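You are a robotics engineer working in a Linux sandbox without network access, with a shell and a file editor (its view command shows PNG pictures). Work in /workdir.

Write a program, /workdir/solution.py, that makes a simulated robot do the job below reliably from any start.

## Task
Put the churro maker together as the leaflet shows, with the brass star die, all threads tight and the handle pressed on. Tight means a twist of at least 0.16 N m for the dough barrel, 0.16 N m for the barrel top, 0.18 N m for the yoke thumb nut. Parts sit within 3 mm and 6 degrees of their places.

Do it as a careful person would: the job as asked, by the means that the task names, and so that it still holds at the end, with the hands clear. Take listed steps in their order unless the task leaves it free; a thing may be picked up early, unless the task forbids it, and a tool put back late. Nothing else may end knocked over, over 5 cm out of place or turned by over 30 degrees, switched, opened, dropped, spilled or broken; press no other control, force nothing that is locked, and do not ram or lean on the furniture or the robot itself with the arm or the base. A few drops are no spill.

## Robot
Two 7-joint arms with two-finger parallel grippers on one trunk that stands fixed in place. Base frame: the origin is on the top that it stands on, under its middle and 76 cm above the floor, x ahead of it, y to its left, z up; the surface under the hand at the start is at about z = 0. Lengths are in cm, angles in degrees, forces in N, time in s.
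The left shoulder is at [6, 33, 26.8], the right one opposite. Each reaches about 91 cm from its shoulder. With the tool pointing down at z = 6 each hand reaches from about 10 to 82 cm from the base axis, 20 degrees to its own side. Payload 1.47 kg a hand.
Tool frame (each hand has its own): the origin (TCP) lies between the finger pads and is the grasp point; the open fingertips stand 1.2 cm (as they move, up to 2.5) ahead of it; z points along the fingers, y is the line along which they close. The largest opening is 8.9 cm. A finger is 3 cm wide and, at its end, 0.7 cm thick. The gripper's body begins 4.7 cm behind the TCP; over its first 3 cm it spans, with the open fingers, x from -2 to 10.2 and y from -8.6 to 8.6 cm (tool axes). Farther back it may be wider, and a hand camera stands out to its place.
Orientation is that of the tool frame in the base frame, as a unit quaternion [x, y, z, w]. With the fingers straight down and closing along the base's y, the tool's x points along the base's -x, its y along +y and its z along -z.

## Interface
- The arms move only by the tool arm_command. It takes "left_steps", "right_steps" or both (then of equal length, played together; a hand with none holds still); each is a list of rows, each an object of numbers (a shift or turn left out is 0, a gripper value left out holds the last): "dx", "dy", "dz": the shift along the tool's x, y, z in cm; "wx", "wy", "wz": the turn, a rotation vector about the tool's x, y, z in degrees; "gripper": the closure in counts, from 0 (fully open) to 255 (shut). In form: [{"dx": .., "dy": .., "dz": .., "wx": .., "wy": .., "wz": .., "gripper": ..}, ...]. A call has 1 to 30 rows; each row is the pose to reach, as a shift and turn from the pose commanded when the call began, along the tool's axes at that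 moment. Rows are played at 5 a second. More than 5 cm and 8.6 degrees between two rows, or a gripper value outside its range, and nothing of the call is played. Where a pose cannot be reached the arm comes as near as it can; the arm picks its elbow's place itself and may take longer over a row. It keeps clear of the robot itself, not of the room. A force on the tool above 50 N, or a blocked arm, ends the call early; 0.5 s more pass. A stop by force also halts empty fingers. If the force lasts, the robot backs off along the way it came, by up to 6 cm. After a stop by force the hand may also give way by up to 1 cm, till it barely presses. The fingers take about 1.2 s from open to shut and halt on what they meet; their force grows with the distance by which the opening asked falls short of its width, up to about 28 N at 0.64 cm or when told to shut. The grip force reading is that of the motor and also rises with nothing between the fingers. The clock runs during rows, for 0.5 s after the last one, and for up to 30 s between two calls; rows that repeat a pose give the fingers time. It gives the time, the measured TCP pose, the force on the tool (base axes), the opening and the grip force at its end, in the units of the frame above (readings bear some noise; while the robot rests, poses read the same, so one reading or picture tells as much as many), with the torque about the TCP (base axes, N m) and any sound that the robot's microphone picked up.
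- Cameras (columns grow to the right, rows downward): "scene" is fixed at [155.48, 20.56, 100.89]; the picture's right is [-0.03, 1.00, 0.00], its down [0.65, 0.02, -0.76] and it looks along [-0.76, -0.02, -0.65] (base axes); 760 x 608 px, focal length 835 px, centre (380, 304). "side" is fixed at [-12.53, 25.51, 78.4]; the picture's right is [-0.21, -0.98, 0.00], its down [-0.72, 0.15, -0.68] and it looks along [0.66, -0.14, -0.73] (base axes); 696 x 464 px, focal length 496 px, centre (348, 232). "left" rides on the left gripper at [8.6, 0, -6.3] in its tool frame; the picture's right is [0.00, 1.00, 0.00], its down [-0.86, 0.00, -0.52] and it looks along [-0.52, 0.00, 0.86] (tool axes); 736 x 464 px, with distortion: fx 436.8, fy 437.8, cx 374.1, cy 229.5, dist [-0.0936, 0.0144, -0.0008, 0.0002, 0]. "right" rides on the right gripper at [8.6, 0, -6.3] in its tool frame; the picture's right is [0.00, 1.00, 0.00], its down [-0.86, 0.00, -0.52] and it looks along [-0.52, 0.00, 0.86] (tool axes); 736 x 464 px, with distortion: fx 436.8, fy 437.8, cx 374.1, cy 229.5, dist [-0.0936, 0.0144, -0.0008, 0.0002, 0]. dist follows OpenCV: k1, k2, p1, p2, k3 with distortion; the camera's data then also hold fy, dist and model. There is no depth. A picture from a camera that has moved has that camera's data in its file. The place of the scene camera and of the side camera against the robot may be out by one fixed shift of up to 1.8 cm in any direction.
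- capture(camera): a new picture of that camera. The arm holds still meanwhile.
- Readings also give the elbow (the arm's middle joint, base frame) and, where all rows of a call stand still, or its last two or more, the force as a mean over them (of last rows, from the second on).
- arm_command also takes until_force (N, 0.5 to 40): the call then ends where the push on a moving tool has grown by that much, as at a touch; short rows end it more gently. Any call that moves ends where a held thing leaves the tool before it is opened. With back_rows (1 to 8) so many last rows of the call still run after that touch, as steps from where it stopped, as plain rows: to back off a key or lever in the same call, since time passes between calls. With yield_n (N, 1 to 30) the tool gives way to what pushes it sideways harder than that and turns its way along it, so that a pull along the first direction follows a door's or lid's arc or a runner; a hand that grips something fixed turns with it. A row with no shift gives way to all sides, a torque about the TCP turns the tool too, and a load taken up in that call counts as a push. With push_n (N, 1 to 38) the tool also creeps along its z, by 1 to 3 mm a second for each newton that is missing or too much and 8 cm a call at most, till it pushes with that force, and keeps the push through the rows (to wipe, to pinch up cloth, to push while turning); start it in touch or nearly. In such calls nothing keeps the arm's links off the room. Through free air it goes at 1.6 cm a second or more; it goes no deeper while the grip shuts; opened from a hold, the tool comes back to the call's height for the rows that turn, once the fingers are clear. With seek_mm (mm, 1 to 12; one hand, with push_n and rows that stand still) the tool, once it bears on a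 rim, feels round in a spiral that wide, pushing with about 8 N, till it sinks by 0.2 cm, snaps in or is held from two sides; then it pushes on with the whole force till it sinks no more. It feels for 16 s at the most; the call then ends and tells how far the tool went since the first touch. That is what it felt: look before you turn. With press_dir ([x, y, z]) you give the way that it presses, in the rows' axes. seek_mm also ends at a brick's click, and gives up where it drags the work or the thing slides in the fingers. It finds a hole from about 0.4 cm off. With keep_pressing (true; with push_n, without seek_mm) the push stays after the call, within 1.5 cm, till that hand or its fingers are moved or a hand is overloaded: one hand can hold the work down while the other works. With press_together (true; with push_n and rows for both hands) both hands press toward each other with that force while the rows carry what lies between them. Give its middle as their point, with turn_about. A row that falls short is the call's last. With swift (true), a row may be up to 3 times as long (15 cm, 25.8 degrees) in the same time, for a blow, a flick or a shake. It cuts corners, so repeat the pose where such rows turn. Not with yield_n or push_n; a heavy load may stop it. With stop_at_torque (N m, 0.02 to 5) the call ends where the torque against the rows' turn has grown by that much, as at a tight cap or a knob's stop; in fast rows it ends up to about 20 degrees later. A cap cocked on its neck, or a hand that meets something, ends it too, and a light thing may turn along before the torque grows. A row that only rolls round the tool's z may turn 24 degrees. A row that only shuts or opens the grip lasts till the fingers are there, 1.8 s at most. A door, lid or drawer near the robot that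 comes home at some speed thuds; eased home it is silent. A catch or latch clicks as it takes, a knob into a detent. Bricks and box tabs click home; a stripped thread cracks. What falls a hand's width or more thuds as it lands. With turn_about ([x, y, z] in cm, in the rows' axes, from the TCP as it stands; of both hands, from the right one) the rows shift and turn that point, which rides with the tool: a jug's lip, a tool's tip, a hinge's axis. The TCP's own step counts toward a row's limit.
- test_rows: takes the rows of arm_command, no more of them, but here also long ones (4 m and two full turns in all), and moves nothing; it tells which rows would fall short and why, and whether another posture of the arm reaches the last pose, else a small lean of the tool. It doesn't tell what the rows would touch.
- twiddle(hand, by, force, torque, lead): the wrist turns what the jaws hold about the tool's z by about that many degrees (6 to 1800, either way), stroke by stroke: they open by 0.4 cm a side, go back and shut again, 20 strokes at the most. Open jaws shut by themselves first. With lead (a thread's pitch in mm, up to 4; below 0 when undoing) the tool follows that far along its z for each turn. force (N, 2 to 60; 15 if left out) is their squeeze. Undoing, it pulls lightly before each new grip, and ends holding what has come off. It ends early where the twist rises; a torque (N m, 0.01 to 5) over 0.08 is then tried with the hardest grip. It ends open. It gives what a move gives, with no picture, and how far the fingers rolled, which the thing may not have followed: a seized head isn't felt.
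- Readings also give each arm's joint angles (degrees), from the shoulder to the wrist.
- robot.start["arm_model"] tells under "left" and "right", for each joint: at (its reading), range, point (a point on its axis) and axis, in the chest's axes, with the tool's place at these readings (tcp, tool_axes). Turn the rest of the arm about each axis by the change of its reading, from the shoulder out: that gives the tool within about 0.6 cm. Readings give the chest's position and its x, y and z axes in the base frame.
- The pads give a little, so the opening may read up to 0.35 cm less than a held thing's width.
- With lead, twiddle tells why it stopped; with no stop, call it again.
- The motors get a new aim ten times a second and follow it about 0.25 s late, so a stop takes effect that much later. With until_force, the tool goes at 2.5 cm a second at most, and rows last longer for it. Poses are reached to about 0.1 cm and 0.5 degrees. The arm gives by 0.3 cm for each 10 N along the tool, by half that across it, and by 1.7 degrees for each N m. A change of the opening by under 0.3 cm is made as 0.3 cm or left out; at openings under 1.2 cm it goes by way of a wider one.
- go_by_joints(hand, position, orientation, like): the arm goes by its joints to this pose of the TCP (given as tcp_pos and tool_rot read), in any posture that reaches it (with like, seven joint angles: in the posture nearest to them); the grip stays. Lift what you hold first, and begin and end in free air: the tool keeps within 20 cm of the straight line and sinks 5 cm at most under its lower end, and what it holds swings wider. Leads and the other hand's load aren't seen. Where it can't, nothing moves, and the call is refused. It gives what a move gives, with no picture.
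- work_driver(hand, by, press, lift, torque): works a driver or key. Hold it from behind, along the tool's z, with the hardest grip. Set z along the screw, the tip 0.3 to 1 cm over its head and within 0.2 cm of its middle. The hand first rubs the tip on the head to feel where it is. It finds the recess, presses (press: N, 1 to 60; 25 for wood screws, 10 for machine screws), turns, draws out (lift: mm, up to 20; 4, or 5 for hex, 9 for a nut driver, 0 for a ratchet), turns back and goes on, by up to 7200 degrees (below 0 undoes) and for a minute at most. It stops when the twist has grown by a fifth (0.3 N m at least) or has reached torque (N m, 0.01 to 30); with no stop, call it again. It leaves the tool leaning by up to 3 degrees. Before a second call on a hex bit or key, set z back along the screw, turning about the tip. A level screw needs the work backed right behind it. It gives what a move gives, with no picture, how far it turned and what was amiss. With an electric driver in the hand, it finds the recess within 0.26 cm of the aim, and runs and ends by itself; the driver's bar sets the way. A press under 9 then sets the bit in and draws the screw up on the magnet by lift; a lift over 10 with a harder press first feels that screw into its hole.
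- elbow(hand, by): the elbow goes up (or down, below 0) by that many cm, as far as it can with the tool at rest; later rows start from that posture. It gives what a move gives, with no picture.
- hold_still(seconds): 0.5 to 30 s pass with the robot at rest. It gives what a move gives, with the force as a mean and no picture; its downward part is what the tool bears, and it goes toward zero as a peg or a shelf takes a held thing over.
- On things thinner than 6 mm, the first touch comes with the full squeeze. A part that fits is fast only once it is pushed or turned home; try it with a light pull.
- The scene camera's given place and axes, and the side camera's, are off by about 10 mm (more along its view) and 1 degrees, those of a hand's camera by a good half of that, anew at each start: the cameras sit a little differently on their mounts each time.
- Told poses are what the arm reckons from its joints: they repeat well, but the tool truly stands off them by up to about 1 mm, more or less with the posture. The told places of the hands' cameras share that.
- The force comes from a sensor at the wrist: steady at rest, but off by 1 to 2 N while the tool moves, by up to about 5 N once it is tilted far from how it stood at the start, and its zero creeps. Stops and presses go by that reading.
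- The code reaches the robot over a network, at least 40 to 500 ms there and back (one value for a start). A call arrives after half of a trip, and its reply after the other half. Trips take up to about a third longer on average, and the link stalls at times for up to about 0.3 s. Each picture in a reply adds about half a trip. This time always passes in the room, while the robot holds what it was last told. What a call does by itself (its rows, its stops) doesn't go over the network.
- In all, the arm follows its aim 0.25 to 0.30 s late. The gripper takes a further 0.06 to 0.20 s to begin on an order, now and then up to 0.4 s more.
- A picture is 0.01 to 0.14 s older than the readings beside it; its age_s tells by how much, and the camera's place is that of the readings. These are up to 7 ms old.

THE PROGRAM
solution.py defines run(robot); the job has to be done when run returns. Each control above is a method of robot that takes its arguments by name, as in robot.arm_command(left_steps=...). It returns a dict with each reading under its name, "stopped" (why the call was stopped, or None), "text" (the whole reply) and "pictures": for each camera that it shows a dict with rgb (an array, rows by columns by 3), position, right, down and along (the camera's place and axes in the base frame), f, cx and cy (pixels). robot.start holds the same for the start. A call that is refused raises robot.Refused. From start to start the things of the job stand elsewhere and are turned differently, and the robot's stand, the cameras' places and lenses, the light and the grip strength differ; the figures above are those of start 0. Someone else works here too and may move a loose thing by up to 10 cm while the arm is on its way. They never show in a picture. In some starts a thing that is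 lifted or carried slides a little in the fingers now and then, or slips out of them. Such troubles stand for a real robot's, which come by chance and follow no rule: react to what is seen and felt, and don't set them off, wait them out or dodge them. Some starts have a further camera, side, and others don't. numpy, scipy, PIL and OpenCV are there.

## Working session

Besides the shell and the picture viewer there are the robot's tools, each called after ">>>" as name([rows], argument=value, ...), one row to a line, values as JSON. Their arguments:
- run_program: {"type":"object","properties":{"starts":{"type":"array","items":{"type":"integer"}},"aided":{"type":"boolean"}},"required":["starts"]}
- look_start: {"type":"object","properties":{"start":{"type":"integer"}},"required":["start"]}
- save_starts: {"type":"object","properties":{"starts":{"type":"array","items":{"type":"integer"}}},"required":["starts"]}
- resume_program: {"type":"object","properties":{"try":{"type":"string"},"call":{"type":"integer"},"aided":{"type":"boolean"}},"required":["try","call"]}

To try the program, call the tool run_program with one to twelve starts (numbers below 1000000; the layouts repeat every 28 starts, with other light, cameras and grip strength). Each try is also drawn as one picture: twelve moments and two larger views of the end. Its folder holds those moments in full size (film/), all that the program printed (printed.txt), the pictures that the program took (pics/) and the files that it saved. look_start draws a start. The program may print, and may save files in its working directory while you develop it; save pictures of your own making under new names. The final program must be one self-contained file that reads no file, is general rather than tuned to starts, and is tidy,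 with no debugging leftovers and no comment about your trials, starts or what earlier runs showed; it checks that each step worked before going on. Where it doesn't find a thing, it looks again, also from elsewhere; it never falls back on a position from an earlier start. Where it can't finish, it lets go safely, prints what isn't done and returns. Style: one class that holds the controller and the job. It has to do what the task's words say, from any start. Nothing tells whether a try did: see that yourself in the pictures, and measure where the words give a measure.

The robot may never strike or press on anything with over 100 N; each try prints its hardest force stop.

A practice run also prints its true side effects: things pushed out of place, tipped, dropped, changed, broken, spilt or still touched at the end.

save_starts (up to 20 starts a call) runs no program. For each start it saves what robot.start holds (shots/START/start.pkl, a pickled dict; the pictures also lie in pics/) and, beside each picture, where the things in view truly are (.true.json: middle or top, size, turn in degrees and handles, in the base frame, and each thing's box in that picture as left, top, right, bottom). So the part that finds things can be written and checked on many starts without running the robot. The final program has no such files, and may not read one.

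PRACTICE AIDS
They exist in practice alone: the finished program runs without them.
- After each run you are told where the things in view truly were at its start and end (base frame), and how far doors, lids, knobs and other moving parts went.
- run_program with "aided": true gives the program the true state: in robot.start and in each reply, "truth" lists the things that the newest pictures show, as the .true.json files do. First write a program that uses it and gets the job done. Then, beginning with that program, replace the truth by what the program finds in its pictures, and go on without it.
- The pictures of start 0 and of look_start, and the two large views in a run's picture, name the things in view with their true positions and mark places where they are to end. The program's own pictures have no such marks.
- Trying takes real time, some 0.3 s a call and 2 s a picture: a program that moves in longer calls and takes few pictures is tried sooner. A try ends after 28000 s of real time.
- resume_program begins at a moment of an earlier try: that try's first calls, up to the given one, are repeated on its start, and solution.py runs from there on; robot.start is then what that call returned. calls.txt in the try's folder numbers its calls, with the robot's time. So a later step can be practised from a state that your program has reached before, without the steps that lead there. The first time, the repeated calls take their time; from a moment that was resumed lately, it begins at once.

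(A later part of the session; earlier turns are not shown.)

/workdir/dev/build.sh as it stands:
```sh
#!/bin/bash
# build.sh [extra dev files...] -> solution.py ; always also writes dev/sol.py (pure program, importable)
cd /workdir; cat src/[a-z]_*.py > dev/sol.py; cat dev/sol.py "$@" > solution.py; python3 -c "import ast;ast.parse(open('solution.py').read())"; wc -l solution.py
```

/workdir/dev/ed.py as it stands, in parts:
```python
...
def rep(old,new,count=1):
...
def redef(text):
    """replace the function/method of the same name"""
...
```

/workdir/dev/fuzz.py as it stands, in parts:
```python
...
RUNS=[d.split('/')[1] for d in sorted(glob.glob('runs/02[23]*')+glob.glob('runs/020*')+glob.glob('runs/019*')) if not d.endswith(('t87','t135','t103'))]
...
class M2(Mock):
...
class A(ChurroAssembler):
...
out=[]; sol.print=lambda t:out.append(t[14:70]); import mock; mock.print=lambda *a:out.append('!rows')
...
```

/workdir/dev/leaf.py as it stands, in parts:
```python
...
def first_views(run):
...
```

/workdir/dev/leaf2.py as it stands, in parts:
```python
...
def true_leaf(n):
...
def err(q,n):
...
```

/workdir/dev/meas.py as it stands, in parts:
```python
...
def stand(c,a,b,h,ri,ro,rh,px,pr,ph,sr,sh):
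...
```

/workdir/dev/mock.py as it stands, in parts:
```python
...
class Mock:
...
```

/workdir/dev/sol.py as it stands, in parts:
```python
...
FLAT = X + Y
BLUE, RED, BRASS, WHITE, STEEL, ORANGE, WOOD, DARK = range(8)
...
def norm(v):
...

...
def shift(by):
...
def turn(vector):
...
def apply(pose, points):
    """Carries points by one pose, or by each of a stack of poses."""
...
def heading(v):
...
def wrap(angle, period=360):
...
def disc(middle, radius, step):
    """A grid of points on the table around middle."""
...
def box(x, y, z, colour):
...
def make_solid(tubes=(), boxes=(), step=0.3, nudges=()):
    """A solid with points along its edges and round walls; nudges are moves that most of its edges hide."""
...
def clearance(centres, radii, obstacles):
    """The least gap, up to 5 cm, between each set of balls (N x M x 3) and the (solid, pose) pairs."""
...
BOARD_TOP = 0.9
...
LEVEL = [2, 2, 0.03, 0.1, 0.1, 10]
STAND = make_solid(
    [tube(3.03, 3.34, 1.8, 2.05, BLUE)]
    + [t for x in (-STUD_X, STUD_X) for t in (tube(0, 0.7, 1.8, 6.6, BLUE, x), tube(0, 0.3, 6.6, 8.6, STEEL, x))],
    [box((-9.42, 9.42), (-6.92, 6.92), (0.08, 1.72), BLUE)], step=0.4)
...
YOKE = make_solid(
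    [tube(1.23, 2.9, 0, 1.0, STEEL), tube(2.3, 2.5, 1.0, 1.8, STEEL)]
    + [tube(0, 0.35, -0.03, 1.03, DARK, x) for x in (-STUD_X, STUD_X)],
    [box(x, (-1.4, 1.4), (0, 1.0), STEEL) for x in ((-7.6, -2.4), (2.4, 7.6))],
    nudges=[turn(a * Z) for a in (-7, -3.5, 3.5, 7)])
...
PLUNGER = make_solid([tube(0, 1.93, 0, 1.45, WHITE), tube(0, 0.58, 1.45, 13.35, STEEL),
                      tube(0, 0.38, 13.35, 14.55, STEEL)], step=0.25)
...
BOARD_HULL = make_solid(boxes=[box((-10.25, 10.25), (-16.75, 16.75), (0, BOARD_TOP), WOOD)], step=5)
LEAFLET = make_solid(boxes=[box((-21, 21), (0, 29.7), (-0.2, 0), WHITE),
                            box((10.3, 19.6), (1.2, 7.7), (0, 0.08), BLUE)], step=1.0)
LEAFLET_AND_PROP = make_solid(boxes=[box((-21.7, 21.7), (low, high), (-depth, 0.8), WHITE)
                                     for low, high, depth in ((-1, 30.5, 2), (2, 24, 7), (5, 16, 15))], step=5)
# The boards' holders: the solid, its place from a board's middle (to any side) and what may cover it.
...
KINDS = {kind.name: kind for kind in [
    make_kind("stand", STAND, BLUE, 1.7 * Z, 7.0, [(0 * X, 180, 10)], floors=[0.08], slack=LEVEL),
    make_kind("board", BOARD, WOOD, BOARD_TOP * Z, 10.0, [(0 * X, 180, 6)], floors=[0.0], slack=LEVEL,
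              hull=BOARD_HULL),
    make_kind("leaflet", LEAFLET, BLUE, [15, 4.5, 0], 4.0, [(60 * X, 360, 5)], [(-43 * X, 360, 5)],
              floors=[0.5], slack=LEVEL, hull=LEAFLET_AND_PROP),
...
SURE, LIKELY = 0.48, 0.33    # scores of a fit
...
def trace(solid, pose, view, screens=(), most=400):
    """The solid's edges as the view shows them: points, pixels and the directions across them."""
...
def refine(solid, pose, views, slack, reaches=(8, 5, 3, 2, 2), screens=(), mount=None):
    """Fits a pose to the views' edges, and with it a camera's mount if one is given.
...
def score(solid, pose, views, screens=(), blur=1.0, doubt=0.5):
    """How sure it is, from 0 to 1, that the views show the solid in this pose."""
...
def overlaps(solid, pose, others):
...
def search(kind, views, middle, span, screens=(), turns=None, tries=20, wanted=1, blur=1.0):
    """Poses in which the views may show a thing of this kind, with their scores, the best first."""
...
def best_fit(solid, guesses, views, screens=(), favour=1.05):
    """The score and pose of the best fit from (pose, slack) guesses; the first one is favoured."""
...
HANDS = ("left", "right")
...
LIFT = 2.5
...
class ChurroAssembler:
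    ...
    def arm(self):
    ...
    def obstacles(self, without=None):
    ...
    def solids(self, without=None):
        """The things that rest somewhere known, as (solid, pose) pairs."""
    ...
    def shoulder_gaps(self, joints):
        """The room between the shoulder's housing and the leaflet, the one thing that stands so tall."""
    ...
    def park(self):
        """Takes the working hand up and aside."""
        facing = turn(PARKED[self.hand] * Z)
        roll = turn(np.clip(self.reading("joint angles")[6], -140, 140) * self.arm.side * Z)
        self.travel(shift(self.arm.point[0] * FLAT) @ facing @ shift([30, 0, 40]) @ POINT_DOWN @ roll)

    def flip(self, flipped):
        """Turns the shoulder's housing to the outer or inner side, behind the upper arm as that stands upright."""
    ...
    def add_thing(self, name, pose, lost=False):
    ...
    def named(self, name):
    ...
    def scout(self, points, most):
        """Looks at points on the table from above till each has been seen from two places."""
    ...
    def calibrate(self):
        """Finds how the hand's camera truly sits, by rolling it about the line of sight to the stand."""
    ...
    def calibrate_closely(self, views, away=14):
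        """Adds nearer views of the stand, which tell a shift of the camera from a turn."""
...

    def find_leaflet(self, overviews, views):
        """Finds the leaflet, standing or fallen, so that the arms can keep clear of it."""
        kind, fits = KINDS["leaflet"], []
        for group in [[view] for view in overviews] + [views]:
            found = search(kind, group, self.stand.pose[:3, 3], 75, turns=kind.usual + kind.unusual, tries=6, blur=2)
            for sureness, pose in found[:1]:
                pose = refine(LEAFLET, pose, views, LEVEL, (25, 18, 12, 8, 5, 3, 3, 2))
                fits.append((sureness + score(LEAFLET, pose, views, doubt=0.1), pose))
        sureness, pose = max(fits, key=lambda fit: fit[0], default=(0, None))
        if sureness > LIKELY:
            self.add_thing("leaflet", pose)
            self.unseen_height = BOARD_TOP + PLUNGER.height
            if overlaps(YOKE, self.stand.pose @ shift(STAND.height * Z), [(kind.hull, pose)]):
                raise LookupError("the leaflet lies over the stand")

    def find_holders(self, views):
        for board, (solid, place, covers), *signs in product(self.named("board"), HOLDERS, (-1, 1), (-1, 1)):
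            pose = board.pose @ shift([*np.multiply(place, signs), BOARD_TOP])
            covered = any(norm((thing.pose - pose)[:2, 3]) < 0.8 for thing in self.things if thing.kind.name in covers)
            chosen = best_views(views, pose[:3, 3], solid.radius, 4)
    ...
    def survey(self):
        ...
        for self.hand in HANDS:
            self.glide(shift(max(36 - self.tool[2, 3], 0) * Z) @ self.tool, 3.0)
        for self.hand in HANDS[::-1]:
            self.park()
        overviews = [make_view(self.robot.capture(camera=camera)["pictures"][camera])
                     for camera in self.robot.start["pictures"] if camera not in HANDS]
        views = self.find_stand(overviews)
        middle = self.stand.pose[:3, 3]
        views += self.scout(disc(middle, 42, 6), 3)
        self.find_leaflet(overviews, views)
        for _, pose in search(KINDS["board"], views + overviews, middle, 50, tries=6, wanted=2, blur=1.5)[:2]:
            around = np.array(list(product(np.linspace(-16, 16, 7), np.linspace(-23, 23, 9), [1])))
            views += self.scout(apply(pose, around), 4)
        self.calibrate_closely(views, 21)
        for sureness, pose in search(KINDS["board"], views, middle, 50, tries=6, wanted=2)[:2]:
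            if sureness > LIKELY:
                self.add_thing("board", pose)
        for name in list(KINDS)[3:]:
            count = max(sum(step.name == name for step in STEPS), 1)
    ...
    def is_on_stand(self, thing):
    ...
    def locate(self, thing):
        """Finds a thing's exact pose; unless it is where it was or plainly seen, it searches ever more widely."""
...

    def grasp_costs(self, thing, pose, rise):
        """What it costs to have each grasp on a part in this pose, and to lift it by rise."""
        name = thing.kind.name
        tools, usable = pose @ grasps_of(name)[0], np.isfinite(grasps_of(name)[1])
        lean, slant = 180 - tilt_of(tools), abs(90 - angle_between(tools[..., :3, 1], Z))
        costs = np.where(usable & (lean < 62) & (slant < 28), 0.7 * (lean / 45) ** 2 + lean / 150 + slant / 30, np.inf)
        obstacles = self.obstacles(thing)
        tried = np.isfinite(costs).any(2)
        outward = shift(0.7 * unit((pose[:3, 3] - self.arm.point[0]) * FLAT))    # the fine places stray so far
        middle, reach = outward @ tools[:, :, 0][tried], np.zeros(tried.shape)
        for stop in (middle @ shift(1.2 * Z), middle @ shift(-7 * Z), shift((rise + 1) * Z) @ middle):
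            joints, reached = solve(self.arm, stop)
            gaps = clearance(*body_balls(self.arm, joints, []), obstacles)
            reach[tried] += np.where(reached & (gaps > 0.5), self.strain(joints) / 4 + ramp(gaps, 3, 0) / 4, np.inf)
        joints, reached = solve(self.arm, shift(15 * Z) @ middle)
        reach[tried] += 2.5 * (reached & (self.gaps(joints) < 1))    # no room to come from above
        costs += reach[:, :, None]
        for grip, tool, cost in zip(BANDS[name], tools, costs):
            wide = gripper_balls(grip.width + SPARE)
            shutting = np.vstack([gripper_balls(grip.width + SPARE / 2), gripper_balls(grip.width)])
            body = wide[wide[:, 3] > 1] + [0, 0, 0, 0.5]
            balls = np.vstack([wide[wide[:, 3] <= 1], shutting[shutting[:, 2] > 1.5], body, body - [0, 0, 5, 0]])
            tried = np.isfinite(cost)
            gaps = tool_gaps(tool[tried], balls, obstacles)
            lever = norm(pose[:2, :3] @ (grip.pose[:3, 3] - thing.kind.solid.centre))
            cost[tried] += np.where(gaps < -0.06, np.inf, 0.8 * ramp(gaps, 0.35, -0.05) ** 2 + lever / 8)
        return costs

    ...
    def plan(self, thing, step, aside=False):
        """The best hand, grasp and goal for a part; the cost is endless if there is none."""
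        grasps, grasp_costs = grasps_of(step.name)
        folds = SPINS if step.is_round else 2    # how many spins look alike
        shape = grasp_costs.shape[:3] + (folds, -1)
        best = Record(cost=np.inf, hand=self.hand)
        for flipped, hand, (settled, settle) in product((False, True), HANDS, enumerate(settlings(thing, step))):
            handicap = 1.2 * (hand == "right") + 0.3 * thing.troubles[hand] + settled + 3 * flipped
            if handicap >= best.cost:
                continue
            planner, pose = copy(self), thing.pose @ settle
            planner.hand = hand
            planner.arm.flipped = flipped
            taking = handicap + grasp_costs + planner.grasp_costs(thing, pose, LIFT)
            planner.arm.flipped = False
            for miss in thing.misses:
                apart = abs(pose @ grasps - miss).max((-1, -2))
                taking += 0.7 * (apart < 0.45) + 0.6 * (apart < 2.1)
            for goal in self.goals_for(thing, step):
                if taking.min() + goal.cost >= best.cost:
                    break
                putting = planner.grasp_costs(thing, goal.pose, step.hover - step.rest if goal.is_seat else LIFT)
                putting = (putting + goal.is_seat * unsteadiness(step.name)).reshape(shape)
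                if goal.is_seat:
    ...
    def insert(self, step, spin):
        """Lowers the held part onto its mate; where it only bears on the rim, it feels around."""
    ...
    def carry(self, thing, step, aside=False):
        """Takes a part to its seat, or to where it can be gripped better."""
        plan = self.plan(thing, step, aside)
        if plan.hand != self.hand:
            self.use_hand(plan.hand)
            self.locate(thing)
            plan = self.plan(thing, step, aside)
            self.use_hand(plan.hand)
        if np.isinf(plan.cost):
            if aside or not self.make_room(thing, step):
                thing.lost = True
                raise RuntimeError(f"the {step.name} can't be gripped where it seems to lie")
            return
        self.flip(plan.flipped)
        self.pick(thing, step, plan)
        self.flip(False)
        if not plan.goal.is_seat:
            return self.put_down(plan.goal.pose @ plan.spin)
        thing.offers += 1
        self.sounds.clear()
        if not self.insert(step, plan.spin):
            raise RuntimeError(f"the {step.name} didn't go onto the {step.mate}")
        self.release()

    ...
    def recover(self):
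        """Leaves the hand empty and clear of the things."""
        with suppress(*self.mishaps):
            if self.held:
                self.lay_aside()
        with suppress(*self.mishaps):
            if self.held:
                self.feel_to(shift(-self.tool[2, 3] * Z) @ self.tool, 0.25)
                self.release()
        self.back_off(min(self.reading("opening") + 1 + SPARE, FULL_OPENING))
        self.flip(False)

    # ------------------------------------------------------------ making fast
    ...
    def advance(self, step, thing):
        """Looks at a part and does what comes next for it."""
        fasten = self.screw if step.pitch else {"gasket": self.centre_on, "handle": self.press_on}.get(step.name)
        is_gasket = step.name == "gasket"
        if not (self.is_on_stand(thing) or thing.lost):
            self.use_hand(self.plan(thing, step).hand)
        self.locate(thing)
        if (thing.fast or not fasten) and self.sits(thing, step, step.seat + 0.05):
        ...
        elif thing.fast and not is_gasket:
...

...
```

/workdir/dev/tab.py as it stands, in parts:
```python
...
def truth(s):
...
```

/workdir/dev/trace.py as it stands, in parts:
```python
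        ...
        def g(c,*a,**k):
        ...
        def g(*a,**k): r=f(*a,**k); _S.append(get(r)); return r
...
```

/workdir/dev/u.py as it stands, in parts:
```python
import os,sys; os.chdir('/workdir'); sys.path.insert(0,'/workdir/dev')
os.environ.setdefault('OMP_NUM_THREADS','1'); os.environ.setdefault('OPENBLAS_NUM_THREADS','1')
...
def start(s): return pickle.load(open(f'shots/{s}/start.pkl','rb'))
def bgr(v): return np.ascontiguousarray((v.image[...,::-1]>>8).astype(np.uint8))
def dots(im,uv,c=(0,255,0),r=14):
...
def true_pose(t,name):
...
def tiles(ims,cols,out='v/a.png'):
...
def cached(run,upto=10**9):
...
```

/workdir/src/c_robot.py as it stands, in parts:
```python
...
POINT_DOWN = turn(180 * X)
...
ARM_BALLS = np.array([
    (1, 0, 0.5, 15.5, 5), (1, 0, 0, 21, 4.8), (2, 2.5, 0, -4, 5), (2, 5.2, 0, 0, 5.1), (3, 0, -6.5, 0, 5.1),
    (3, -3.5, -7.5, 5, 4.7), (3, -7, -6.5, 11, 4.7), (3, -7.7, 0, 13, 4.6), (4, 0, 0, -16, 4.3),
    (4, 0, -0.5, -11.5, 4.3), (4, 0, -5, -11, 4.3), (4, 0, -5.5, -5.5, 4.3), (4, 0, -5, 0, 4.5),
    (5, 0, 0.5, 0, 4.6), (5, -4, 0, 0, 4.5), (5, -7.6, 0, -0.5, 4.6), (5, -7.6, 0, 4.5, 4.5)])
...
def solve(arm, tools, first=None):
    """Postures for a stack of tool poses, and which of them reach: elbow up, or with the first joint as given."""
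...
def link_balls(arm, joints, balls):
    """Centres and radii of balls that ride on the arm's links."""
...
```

```bash
cd /workdir; python3 - <<'E'
import sys; sys.path.insert(0,'/workdir/dev')
from ed import *
rep('''LEAFLET = make_solid(boxes=[box((-21, 21), (0, 29.7), (-0.2, 0), WHITE),
                            box((10.3, 19.6), (1.2, 7.7), (0, 0.08), BLUE)], step=1.0)
''','''LEAFLET_PLAN = make_solid(boxes=[box((10.3, 19.6), (1.2, 7.7), (0, 0.08), BLUE)], step=0.5)    # its blue picture
LEAFLET = make_solid(boxes=[box((-21, 21), (0, 29.7), (-0.2, 0), WHITE), *LEAFLET_PLAN.boxes], step=1.0)
''')
redef('''
    def find_leaflet(self, overviews, views):
        """Finds the leaflet, standing or fallen, so that the arms can keep clear of it."""
        kind, both, fits = KINDS["leaflet"], overviews + views, []
        for turns, group in product((kind.usual, kind.unusual), [[view] for view in overviews] + [views]):
            found = search(kind, group, self.stand.pose[:3, 3], 65, self.solids(), turns, 10, blur=2)
            for (_, pose), some in product(found[:3], (both, views)):
                pose = refine(LEAFLET, pose, some, LEVEL, (25, 18, 12, 8, 5, 12, 8, 5, 3, 3, 2))
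                scores = (score(LEAFLET, pose, overviews, blur=3, doubt=0.1), score(LEAFLET_PLAN, pose, both, blur=3),
                          score(LEAFLET, pose, views, blur=1.5, doubt=0.1))
                fits.append((np.mean(scores), pose))
        sureness, pose = max(fits, key=lambda fit: fit[0], default=(0, None))
        if sureness > LIKELY:
            self.add_thing("leaflet", pose)
            self.unseen_height = BOARD_TOP + PLUNGER.height
            if overlaps(YOKE, self.stand.pose @ shift(STAND.height * Z), [(kind.hull, pose)]):
                raise LookupError("the leaflet lies over the stand")
        return sureness > LIKELY
''')
rep('''        views += self.scout(disc(middle, 42, 6), 3)
        self.find_leaflet(overviews, views)
''','''        for span in (42, 65):
            views += self.scout(disc(middle, span, 6), 3)
            if self.find_leaflet(overviews, views):
                break
''')
E
cat > dev/leaf3.py <<'E'
from leaf2 import *
from mock import Mock
for run in sys.argv[1:]:
    run=run[5:]; O,V=first_views(run); n=int(run.split('start')[1])%28
    st=true_pose([t for t in truth(n) if t['name'].endswith('stand')][0],'stand')
    for v in O:
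        for _,p in search(KINDS['stand'],[v],45*X,70,tries=5,blur=1.5):
            if norm((st-p)[:3,3])<7: v.told=shift((st-p)[:3,3])@v.told
    c=ChurroAssembler(Mock(n)); c.stand=c.add_thing('stand',st); t0=time.process_time()
    try: r=c.find_leaflet(O,V)
    except LookupError: r='OVER'
    print(f'{run[9:]}/{n}',r if r!=True else '',err(c.things[-1].pose,n),f'{time.process_time()-t0:.0f}s',flush=True)
    if len(sys.argv)==2: tiles([cv2.resize(dots(bgr(v),trace(LEAFLET,c.things[-1].pose,v).pixels,r=30),(400,270)) for v in O+V],4)
E
(timeout 570 python3 dev/leaf3.py runs/025* runs/019* runs/022* > v/f2.txt 2>&1 &); timeout 570 python3 dev/leaf3.py runs/024* runs/023* runs/020* | paste - - - - -; python3 dev/leaf3.py runs/022_start156;  paste - - - - - < v/f2.txt
```

```text
170/2  (0.1,-2.2,1) 5s	172/4  (0.0,-2.4,-0) 6s	177/9  (0.1,-2.0,0) 6s	179/11  (0.2,-2.1,1) 5s	180/12  (-0.0,-2.1,-0) 6s
181/13  (-0.1,-2.3,-0) 5s	182/14  (0.3,-2.3,0) 5s	183/15  (-0.0,-2.3,-0) 6s	185/17  (0.1,-2.3,0) 5s	217/21  (0.1,-2.2,-0) 6s
168/0  (0.5,-2.1,0) 5s	169/1  (0.2,-2.3,0) 5s	171/3  (0.1,-2.2,-0) 7s	173/5  (0.2,-2.1,0) 5s	174/6  (-0.4,-2.0,1) 5s
175/7  (-0.3,-2.3,-0) 6s	176/8  (-0.0,-2.1,-0) 6s	178/10  (0.1,-2.2,-0) 5s	184/16  (0.0,-2.4,1) 6s	189/21  (-0.1,-2.1,-0) 6s
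191/23  (0.2,-2.2,0) 5s	194/26  (0.0,-2.3,0) 5s	114/2  (0.0,-2.3,0) 6s	115/3  (0.2,-2.1,-1) 5s	117/5  (0.1,-2.3,-0) 5s
118/6  (0.1,-2.3,0) 5s	120/8  (0.1,-2.2,-0) 5s	122/10  (-0.0,-2.1,-0) 6s	123/11  (0.3,-2.2,0) 5s	126/14  (0.2,-2.3,-0) 5s
127/15  (0.1,-2.2,0) 5s	130/18  (0.2,-2.2,0) 5s	132/20  (0.3,-2.2,0) 5s		
156/16  (0.7,-1.4,3) 5s
224/0  (0.1,-2.1,-0) 5s	225/1  (-0.0,-2.2,0) 5s	227/3  (0.2,-2.2,-0) 5s	229/5  (0.2,-2.2,0) 5s	240/16  (0.0,-2.2,1) 6s
242/18  (0.2,-2.0,0) 5s	243/19 OVER (-0.1,1.4,1F) 5s	244/20  (-0.0,-2.2,0) 5s	246/22  (0.0,-2.2,-0) 6s	248/24  (-0.0,-2.1,0) 5s
249/25  (0.0,-2.3,-0) 6s	251/27  (0.2,-2.2,0) 6s	100/16  (0.2,-2.9,2) 6s	103/19 OVER (0.1,0.4,0F) 4s	105/21  (-0.1,-2.1,0) 5s
106/22  (-0.0,-2.3,-0) 6s	109/25  (0.1,-2.3,-0) 6s	110/26  (0.0,-2.7,1) 6s	111/27  (0.2,-2.3,1) 5s	84/0  (0.8,-2.0,0) 5s
Traceback (most recent call last):	  File "/workdir/dev/leaf3.py", line 4, in <module>	    run=run[5:]; O,V=first_views(run); n=int(run.split('start')[1])%28	                     ~~~~~~~~~~~^^^^^	  File "/workdir/dev/leaf.py", line 4, in first_views
  File "/workdir/dev/leaf3.py", line 4, in <module>
    run=run[5:]; O,V=first_views(run); n=int(run.split('start')[1])%28
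                     ~~~~~~~~~~~^^^^^
  File "/workdir/dev/leaf.py", line 4, in first_views
    V=[];M=None;R=pickle.load(open(f'runs/{run}/rec00.pkl','rb'))
                              ~~~~^^^^^^^^^^^^^^^^^^^^^^^^^^^^^^
FileNotFoundError: [Errno 2] No such file or directory: 'runs/020_start135/rec00.pkl'
```

View /workdir/v/a.png

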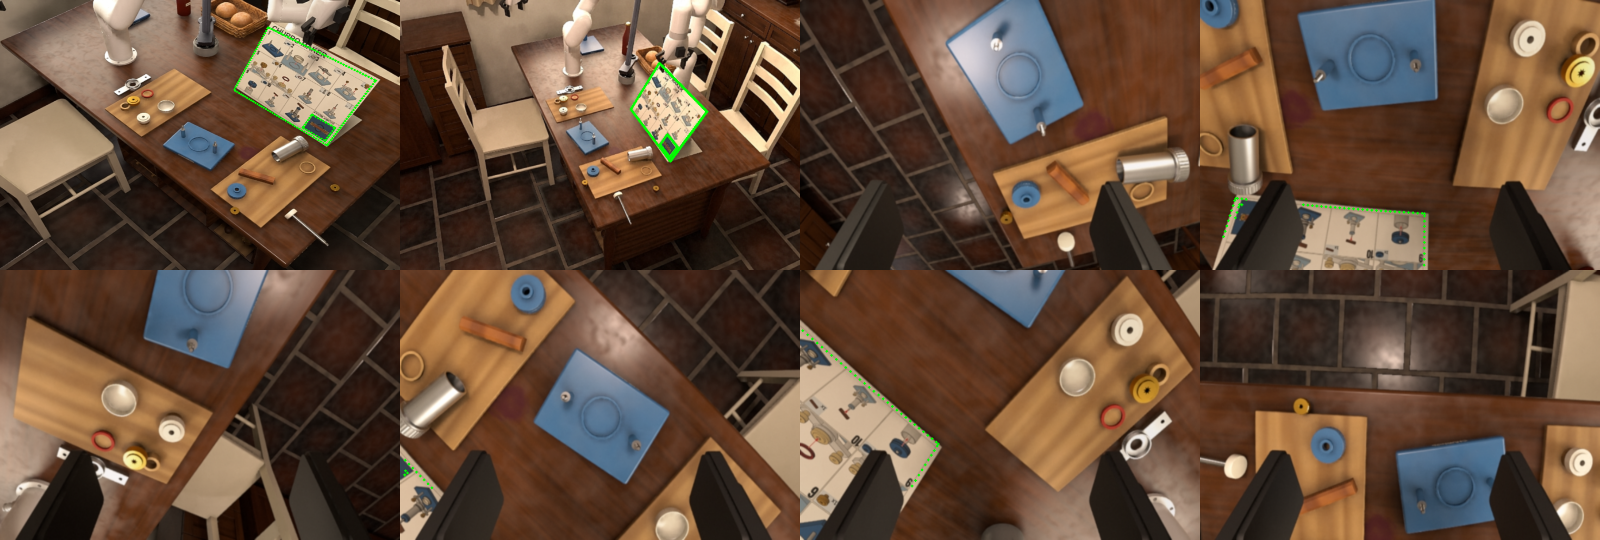

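```bash
cd /workdir; python3 - <<'E'
import sys; sys.path.insert(0,'/workdir/dev')
from ed import *
rep('''            self.add_thing("leaflet", pose)
''','''            forwards = [(shift(by * pose[:3, 2] * FLAT) @ pose, LEVEL) for by in (0, 1, 2)]    # off its printed lines
            self.add_thing("leaflet", best_fit(LEAFLET, forwards, views)[1])
''')
E
(timeout 570 python3 dev/leaf3.py runs/025* runs/019_start{84,100,110} runs/022* > v/f2.txt 2>&1 &); timeout 570 python3 dev/leaf3.py runs/024* runs/023* | sed 's/ [0-9]*s$//;s/  //' | paste - - - - - -; sleep 40; sed 's/ [0-9]*s$//;s/  //' v/f2.txt | paste - - - - - -
```

```text
170/2(-0.0,-2.2,1)	172/4(0.0,-2.4,-0)	177/9(0.1,-2.1,-0)	179/11(0.2,-2.2,1)	180/12(-0.0,-2.1,-0)	181/13(-0.1,-2.3,-0)
182/14(0.3,-2.3,0)	183/15(0.0,-2.3,0)	185/17(-0.0,-2.3,0)	217/21(0.2,-2.2,-0)	168/0(0.2,-2.2,-0)	169/1(0.2,-2.3,0)
171/3(0.1,-2.3,-0)	173/5(0.1,-2.1,-0)	174/6(0.1,-2.2,-0)	175/7(0.0,-2.3,-0)	176/8(0.0,-2.1,-0)	178/10(0.2,-2.2,-0)
184/16(0.0,-2.4,1)	189/21(-0.0,-2.1,-0)	191/23(0.2,-2.3,0)	194/26(-0.0,-2.3,-0)		
224/0(0.1,-2.1,-0)	225/1(0.3,-2.2,0)	227/3(0.2,-2.2,-0)	229/5(0.2,-2.2,-0)	240/16(-0.0,-2.2,0)	242/18(0.1,-2.1,0)
243/19 OVER (-0.0,1.1,1F)	244/20(0.1,-2.2,0)	246/22(0.0,-2.2,-0)	248/24(0.2,-2.1,0)	249/25(0.0,-2.3,-0)	251/27(0.2,-2.2,0)
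84/0(0.8,-2.0,-0)	100/16(0.1,-2.9,2)	110/26(0.0,-2.7,1)	144/4(0.0,-2.2,-0)	145/5(0.2,-2.2,-0)	149/9(0.0,-2.3,-0)
152/12(0.0,-2.1,-0)	156/16(0.1,-2.2,1)	157/17(0.0,-1.9,1)	161/21(0.1,-2.2,0)	162/22(0.0,-2.2,-0)	163/23(0.4,-2.3,0)
164/24(0.2,-2.1,0)	165/25(0.0,-2.1,-0)	166/26(0.1,-2.1,0)			
```

```bash
cd /workdir; cat > /tmp/a.py <<'E'
import sys; sys.path.insert(0,'/workdir/dev')
from u import *
c=cached('025_start240',160); c.hand='left'; c.arm.flipped=True; L=c.named('leaflet')[0]
for l,p in((30,[81.4,12.2,4]),(30,[82.7,11.9,3]),(45,[80.8,12.3,3.8]),(45,[82.3,11.9,3]),(60,[80.3,12.5,3.4])):
    h=heading(p-c.arm.point[0]); T=np.array([shift(p)@turn((h+a)*Z)@turn(-l*Y)@POINT_DOWN for a in(-45,-30,-15,0,15)])
    q,ok=solve(c.arm,T); B=link_balls(c.arm,q,ARM_BALLS)
    print(l,p,ok*1,'hull',clearance(*B,c.obstacles()),'bare',clearance(*B,[(LEAFLET,L.pose)]),'sh',c.shoulder_gaps(q),q[1].round())
print(np.array([clearance(B[0][1:2,[i]],B[1][i],c.obstacles())[0] for i in range(len(B[1]))]))
t=c.named('thumb nut')[0]; print(c.grasp_costs(t,t.pose,LIFT).min())
E
python3 /tmp/a.py
```

```text
30 [81.4, 12.2, 4] [1 1 1 1 1] hull [-0.46  0.56  1.06  1.08  0.95] bare [0.34 1.5  2.07 2.05 1.76] sh [0.63 2.34 2.87 2.75 2.01] [ 174.  -67. -148.   62.  -17.   32.  -31.]
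30 [82.7, 11.9, 3] [1 1 1 1 1] hull [-3.13 -0.63 -0.13 -0.   -0.21] bare [-2.    0.17  0.67  0.8   0.6 ] sh [-2.94  0.28  1.04  0.91 -0.08] [ 174.  -74. -143.   54.  -25.   36.  -29.]
45 [80.8, 12.3, 3.8] [1 1 1 1 1] hull [0.99 2.27 2.19 1.84 2.01] bare [2.05 3.37 3.31 2.95 3.08] sh [2.99 3.95 3.93 3.69 3.7 ] [ 174.  -62. -151.   77.   26.   11.  -69.]
45 [82.3, 11.9, 3] [1 1 1 1 1] hull [-0.54  0.6   0.45  0.21  0.6 ] bare [0.26 1.58 1.47 1.2  1.47] sh [1.19 2.49 2.52 2.27 2.15] [ 174.  -67. -150.   71.   17.   13.  -63.]
60 [80.3, 12.5, 3.4] [1 1 0 1 0] hull [0.68 2.26 1.27 0.22 2.51] bare [1.78 3.36 2.27 1.02 3.6 ] sh [3.13 3.95 2.97 0.85 4.04] [ 174.  -62. -152.   75.   88.   16. -130.]
[2.99 4.52 4.86 5.   2.26 4.98 5.   5.   5.   5.   5.   5.   5.   5.   5.   5.   5.  ]
2.790425114471599
```

```bash
cd /workdir; python3 - <<'E'
import sys; sys.path.insert(0,'/workdir/dev')
from ed import *
rep("((-1, 30.5, 2),","((-1, 29.8, 2),")
E
cat > dev/m2.py <<'E'
# m2.py RUNS : whole job in the mock from a recorded survey
from fuzz import *
for run in sys.argv[1:]:
    out.clear(); b=cached(run,55); r=M2(int(run.split('start')[1])%28); r.width=0; c=A(r); c.unseen_height=0.; c.mounts['left']=np.eye(4); t0=time.time()
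    for t in b.things: c.add_thing(t.kind.name,t.pose)
    c.stand=c.things[0]; c.fixtures=b.fixtures; c.survey=lambda:None; ws=c.widest_stroke
    def w(*a): x=ws(*a); out.append(f'S{x[1]}'); return x
    c.widest_stroke=w; sol.print=lambda t:'in place' in t or out.append(t[10:70])
    for c.hand in HANDS[::-1]: c.park()
    c.run(); print(run,f'sim{r.clock:.0f} cpu{time.time()-t0:.0f}',' | '.join([x for i,x in enumerate(out) if x!=out[i-1]][:26]),flush=True)
E
(timeout 570 python3 dev/m2.py 025_start240 025_start246 023_start194 > v/f2.txt 2>&1 &); timeout 570 python3 dev/m2.py 023_start184 019_start100 022_start165; cat v/f2.txt
```

```text
023_start184 sim337 cpu31 saucer:l0.2 0/0 | yoke:r5.2 15/15* | yoke:l0.2 0/0 | mb nut:lF8.4 45/45* | mb nut:l0.1 0/0 | S225 |  the thumb nut isn't found. Not fitted: thumb nut, star die,
019_start100 sim980 cpu145 saucer:l0.2 0/0 | yoke:r5.2 15/15* | yoke:l0.3 0/0 | mb nut:lF8.4 45/45* | mb nut:l0.1 0/0 | S225 | mb nut:lF4.0 0/0 | S225 | ar die:l0.8 0/0 | gasket:l2.0 15/15 | barrel:l4.8 60/33* | barrel:l0.1 0/0 | S270 | lunger:lF18.2 135/42* | lunger:l3.9 45/45* | lunger:l0.1 0/0 | el top:l3.7 30/30* | el top:l0.2 0/0 | S270 | handle:l0.9 0/0
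022_start165 sim776 cpu116 saucer:l0.3 0/0 | yoke:l0.2 0/0 | mb nut:l0.4 15/15 | S315 | mb nut:l0.1 0/0 | S315 | ar die:r2.0 0/0 | gasket:l2.0 15/15 | barrel:l9.1 90/4* | barrel:l4.1 60/30* | barrel:l0.1 0/0 | S315 | lunger:l0.5 15/15 | el top:l0.2 0/0 | S315 | handle:l0.1 0/0
025_start240 sim983 cpu133 saucer:l0.2 0/0 | yoke:r5.0 15/15* | yoke:l0.3 0/0 | mb nut:lF8.3 45/45* | mb nut:l0.1 0/0 | S225 | mb nut:lF4.0 0/0 | S180 | ar die:l0.8 0/0 | gasket:l2.0 15/15 | barrel:l5.0 60/36* | barrel:l0.1 0/0 | S225 | lunger:lF16.4 120/30* | lunger:l3.9 45/45* | lunger:l0.1 0/0 | el top:l4.1 30/30* | el top:l0.2 0/0 | S225 | handle:l1.4 15/15
025_start246 sim822 cpu81 saucer:l0.9 15/15 | yoke:l1.0 15/15 | mb nut:l0.1 0/0 | S180 | mb nut:l0.1 0/0 | S315 | ar die:r6.4 45/23* | !rows | ar die:l0.8 0/0 | gasket:r3.2 15/15 | barrel:l4.1 45/48* | barrel:l0.1 0/0 | S270 | lunger:l0.2 0/0 | el top:l0.5 0/14 | S270 | handle:l3.4 0/20* | handle:l0.1 0/0
023_start194 sim766 cpu73 saucer:l0.2 0/0 | yoke:l1.4 15/15 | mb nut:l1.9 15/15 | S315 | mb nut:lF4.9 15/15 | S225 | ar die:l1.7 15/15 | gasket:l2.1 15/15 | barrel:l5.9 60/37* | barrel:l0.1 0/0 | S270 | lunger:l1.7 15/15 | el top:l0.9 15/15 | S270 | handle:l2.6 0/0
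```

```bash
cd /workdir; python3 - <<'E'
import sys; sys.path.insert(0,'/workdir/dev')
from ed import *
redef('''
    def use_hand(self, hand, flipped=False):
        if hand != self.hand:
            self.park()
            self.hand = hand
        if hand not in self.mounts:
            self.calibrate_closely(self.calibrate())
        self.flip(flipped)
''')
rep('''        """Takes the working hand up and aside."""
''','''        """Takes the working hand up and aside."""
        self.flip(False)
''')
rep('''FULL_OPENING))
        self.flip(False)
''','''FULL_OPENING))
''')
rep('''            planner, pose = copy(self), thing.pose @ settle
            planner.hand = hand
            planner.arm.flipped = flipped
            taking = handicap + grasp_costs + planner.grasp_costs(thing, pose, LIFT)
            planner.arm.flipped = False
''','''            planner, pose = self.imagined(hand), thing.pose @ settle
            taking = handicap + grasp_costs + self.imagined(hand, flipped).grasp_costs(thing, pose, LIFT)
''')
rep("best = Record(cost=np.inf, hand=self.hand)","best = Record(cost=np.inf, hand=self.hand, flipped=False)")
rep('''    def grasp_costs(self, thing, pose, rise):''','''    def imagined(self, hand, flipped=False):
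        """A copy of the controller to plan with, which works with this hand."""
        planner = copy(self)
        planner.hand, planner.arms = hand, {**self.arms, hand: copy(self.arms[hand])}
        planner.arm.flipped = flipped
        return planner

    def grasp_costs(self, thing, pose, rise):''')
rep('''            self.use_hand(plan.hand)
            self.locate(thing)
            plan = self.plan(thing, step, aside)
            self.use_hand(plan.hand)
''','''            self.use_hand(plan.hand, plan.flipped)
            self.locate(thing)
            plan = self.plan(thing, step, aside)
''')
rep('''        self.flip(plan.flipped)
        self.pick''','''        self.use_hand(plan.hand, plan.flipped)
        self.pick''')
rep('''        if not (self.is_on_stand(thing) or thing.lost):
            self.use_hand(self.plan(thing, step).hand)
''','''        if self.is_on_stand(thing):
            self.flip(False)
        elif not thing.lost:
            plan = self.plan(thing, step)
            self.use_hand(plan.hand, plan.flipped)
''')
E
(timeout 570 python3 dev/m2.py 023_start184 025_start240 > v/f2.txt 2>&1 &); cat > /tmp/a.py <<'E'
import sys; sys.path.insert(0,'/workdir/dev')
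from leaf2 import *
import re
from mock import Mock
for d in sorted(glob.glob('runs/01[69]*')+glob.glob('runs/02[02345]*')):
    n=int(d.split('start')[1])%28
    if n==19 or not os.path.exists(d+'/log.txt'): continue
    ce,y=true_leaf(n); y=wrap(y-60,180)+60; c=ChurroAssembler(Mock(n)); p=turn(y*Z)@turn(60*X); p=shift(ce+apply(turn(y*Z),np.array([0,-2.2,0]))-apply(p,LEAFLET.centre))@p; c.add_thing('leaflet',p)
    M=[m for m in re.findall(r'#(\d+) (\S+) l t\d+ p(\S+) q(\[[^]]*\])',open(d+'/log.txt').read()) if int(m[0])<55]
    Q=np.array([eval(m[3]) for m in M],float); g=np.array([c.shoulder_gaps(np.linspace(a,b,12)).min() for a,b in zip(Q,Q[1:])])
    if g.min()<1: print(d[5:],n,[(M[i+1][0],float(g[i].round(1))) for i in np.where(g<1)[0]][:6])
E
python3 /tmp/a.py; sleep 280; cat v/f2.txt
```

```text
016_start72 16 [('4', -1.3), ('7', -1.3)]
019_start100 16 [('4', -1.3), ('7', -1.3)]
019_start106 22 [('4', 0.3), ('7', 0.3)]
019_start110 26 [('4', -0.8), ('7', -0.8)]
022_start166 26 [('4', 1.0)]
023_start184 16 [('4', 0.2)]
023_start184 sim3509 cpu42 saucer:l0.2 0/0 | yoke:r5.2 15/15* | yoke:l0.2 0/0 | mb nut:lF8.4 45/45* | mb nut:l0.1 0/0 | S225 | mb nut:lF4.0 0/0 | S135 |  the thumb nut didn't get into its place. Not fitted: thumb 
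025_start240 sim987 cpu139 saucer:l0.2 0/0 | yoke:r5.0 15/15* | yoke:l0.3 0/0 | mb nut:lF8.3 45/45* | mb nut:l0.1 0/0 | S225 | mb nut:lF4.0 0/0 | S180 | ar die:l0.8 0/0 | gasket:l2.0 15/15 | barrel:l5.0 60/36* | barrel:l0.1 0/0 | S225 | lunger:lF16.4 120/30* | lunger:l3.9 45/45* | lunger:l0.1 0/0 | el top:l4.1 30/30* | el top:l0.2 0/0 | S225 | handle:l1.4 15/15
```

```bash
cd /workdir; for r in 019_start100 019_start110 023_start184 025_start240 025_start246; do echo $r $(grep -E "^  #([0-9]|1[0-9]) (go_|arm) l" runs/$r/log.txt | sed -E 's/ +#([0-9]+).* q\[([^,]*,[^,]*,[^,]*),.*/\1:\2/'); done; python3 - <<'E'
import sys; sys.path.insert(0,'/workdir/dev')
from u import *
for n in (16,22,25,26,12,0): s=start(n); print(n,s['left_joint angles'],s['left_tcp_pos'])
E
```

```text
019_start100 1:4,-21,-40 4:-36,-32,1 7:31,23,0 9:31,23,1 11:31,23,1 13:44,4,-5 15:47,-8,0 17:23,28,4 19:13,26,-2
019_start110 1:68,-38,-37 4:-34,-32,0 7:32,7,2 9:35,7,-2 11:39,7,-6 13:35,-11,0 15:46,-24,0 17:20,12,1 19:10,19,-1
023_start184 1:-10,-17,-29 4:1,-32,-1 7:34,26,0 9:33,26,2 11:35,26,0 13:42,5,-3 15:45,-7,2 17:23,28,3 19:66,17,0
025_start240 1:0,-20,-37 4:1,-32,0 7:35,25,0 9:34,25,1 11:33,25,2 13:41,5,-2 15:44,-7,3 17:25,28,1 19:13,26,-1
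025_start246 1:63,-27,-24 4:1,-32,-1 7:42,27,2 9:45,27,-2 11:44,27,0 13:47,11,5 15:50,2,11 17:34,28,2 19:52,20,2
16 [70.6, -21.5, -104.5, 98.5, -21.4, 76.8, 150.2] [42.35, 69.65, 28.1]
22 [76.2, -14.6, -48.6, 115.7, -11.3, 74.3, -148.4] [46.0, 16.8, 29.45]
25 [60.7, -33.9, -23.7, 124.4, -13.0, 87.3, -138.7] [34.63, 18.3, 35.03]
26 [45.6, -29.5, -24.4, 127.9, -11.9, 79.6, -153.8] [39.31, 24.41, 31.24]
12 [43.0, -13.1, -4.6, 120.3, -1.1, 72.8, -141.0] [38.4, 7.72, 29.1]
0 [97.2, -43.3, -70.6, 104.5, -40.4, 92.2, -148.8] [51.49, 33.83, 31.86]
```

```bash
cd /workdir; dev/build.sh dev/rec.py dev/trace.py; awk 'length>120{print FILENAME": "FNR}' src/*.py
```

```text
1912 solution.py
```

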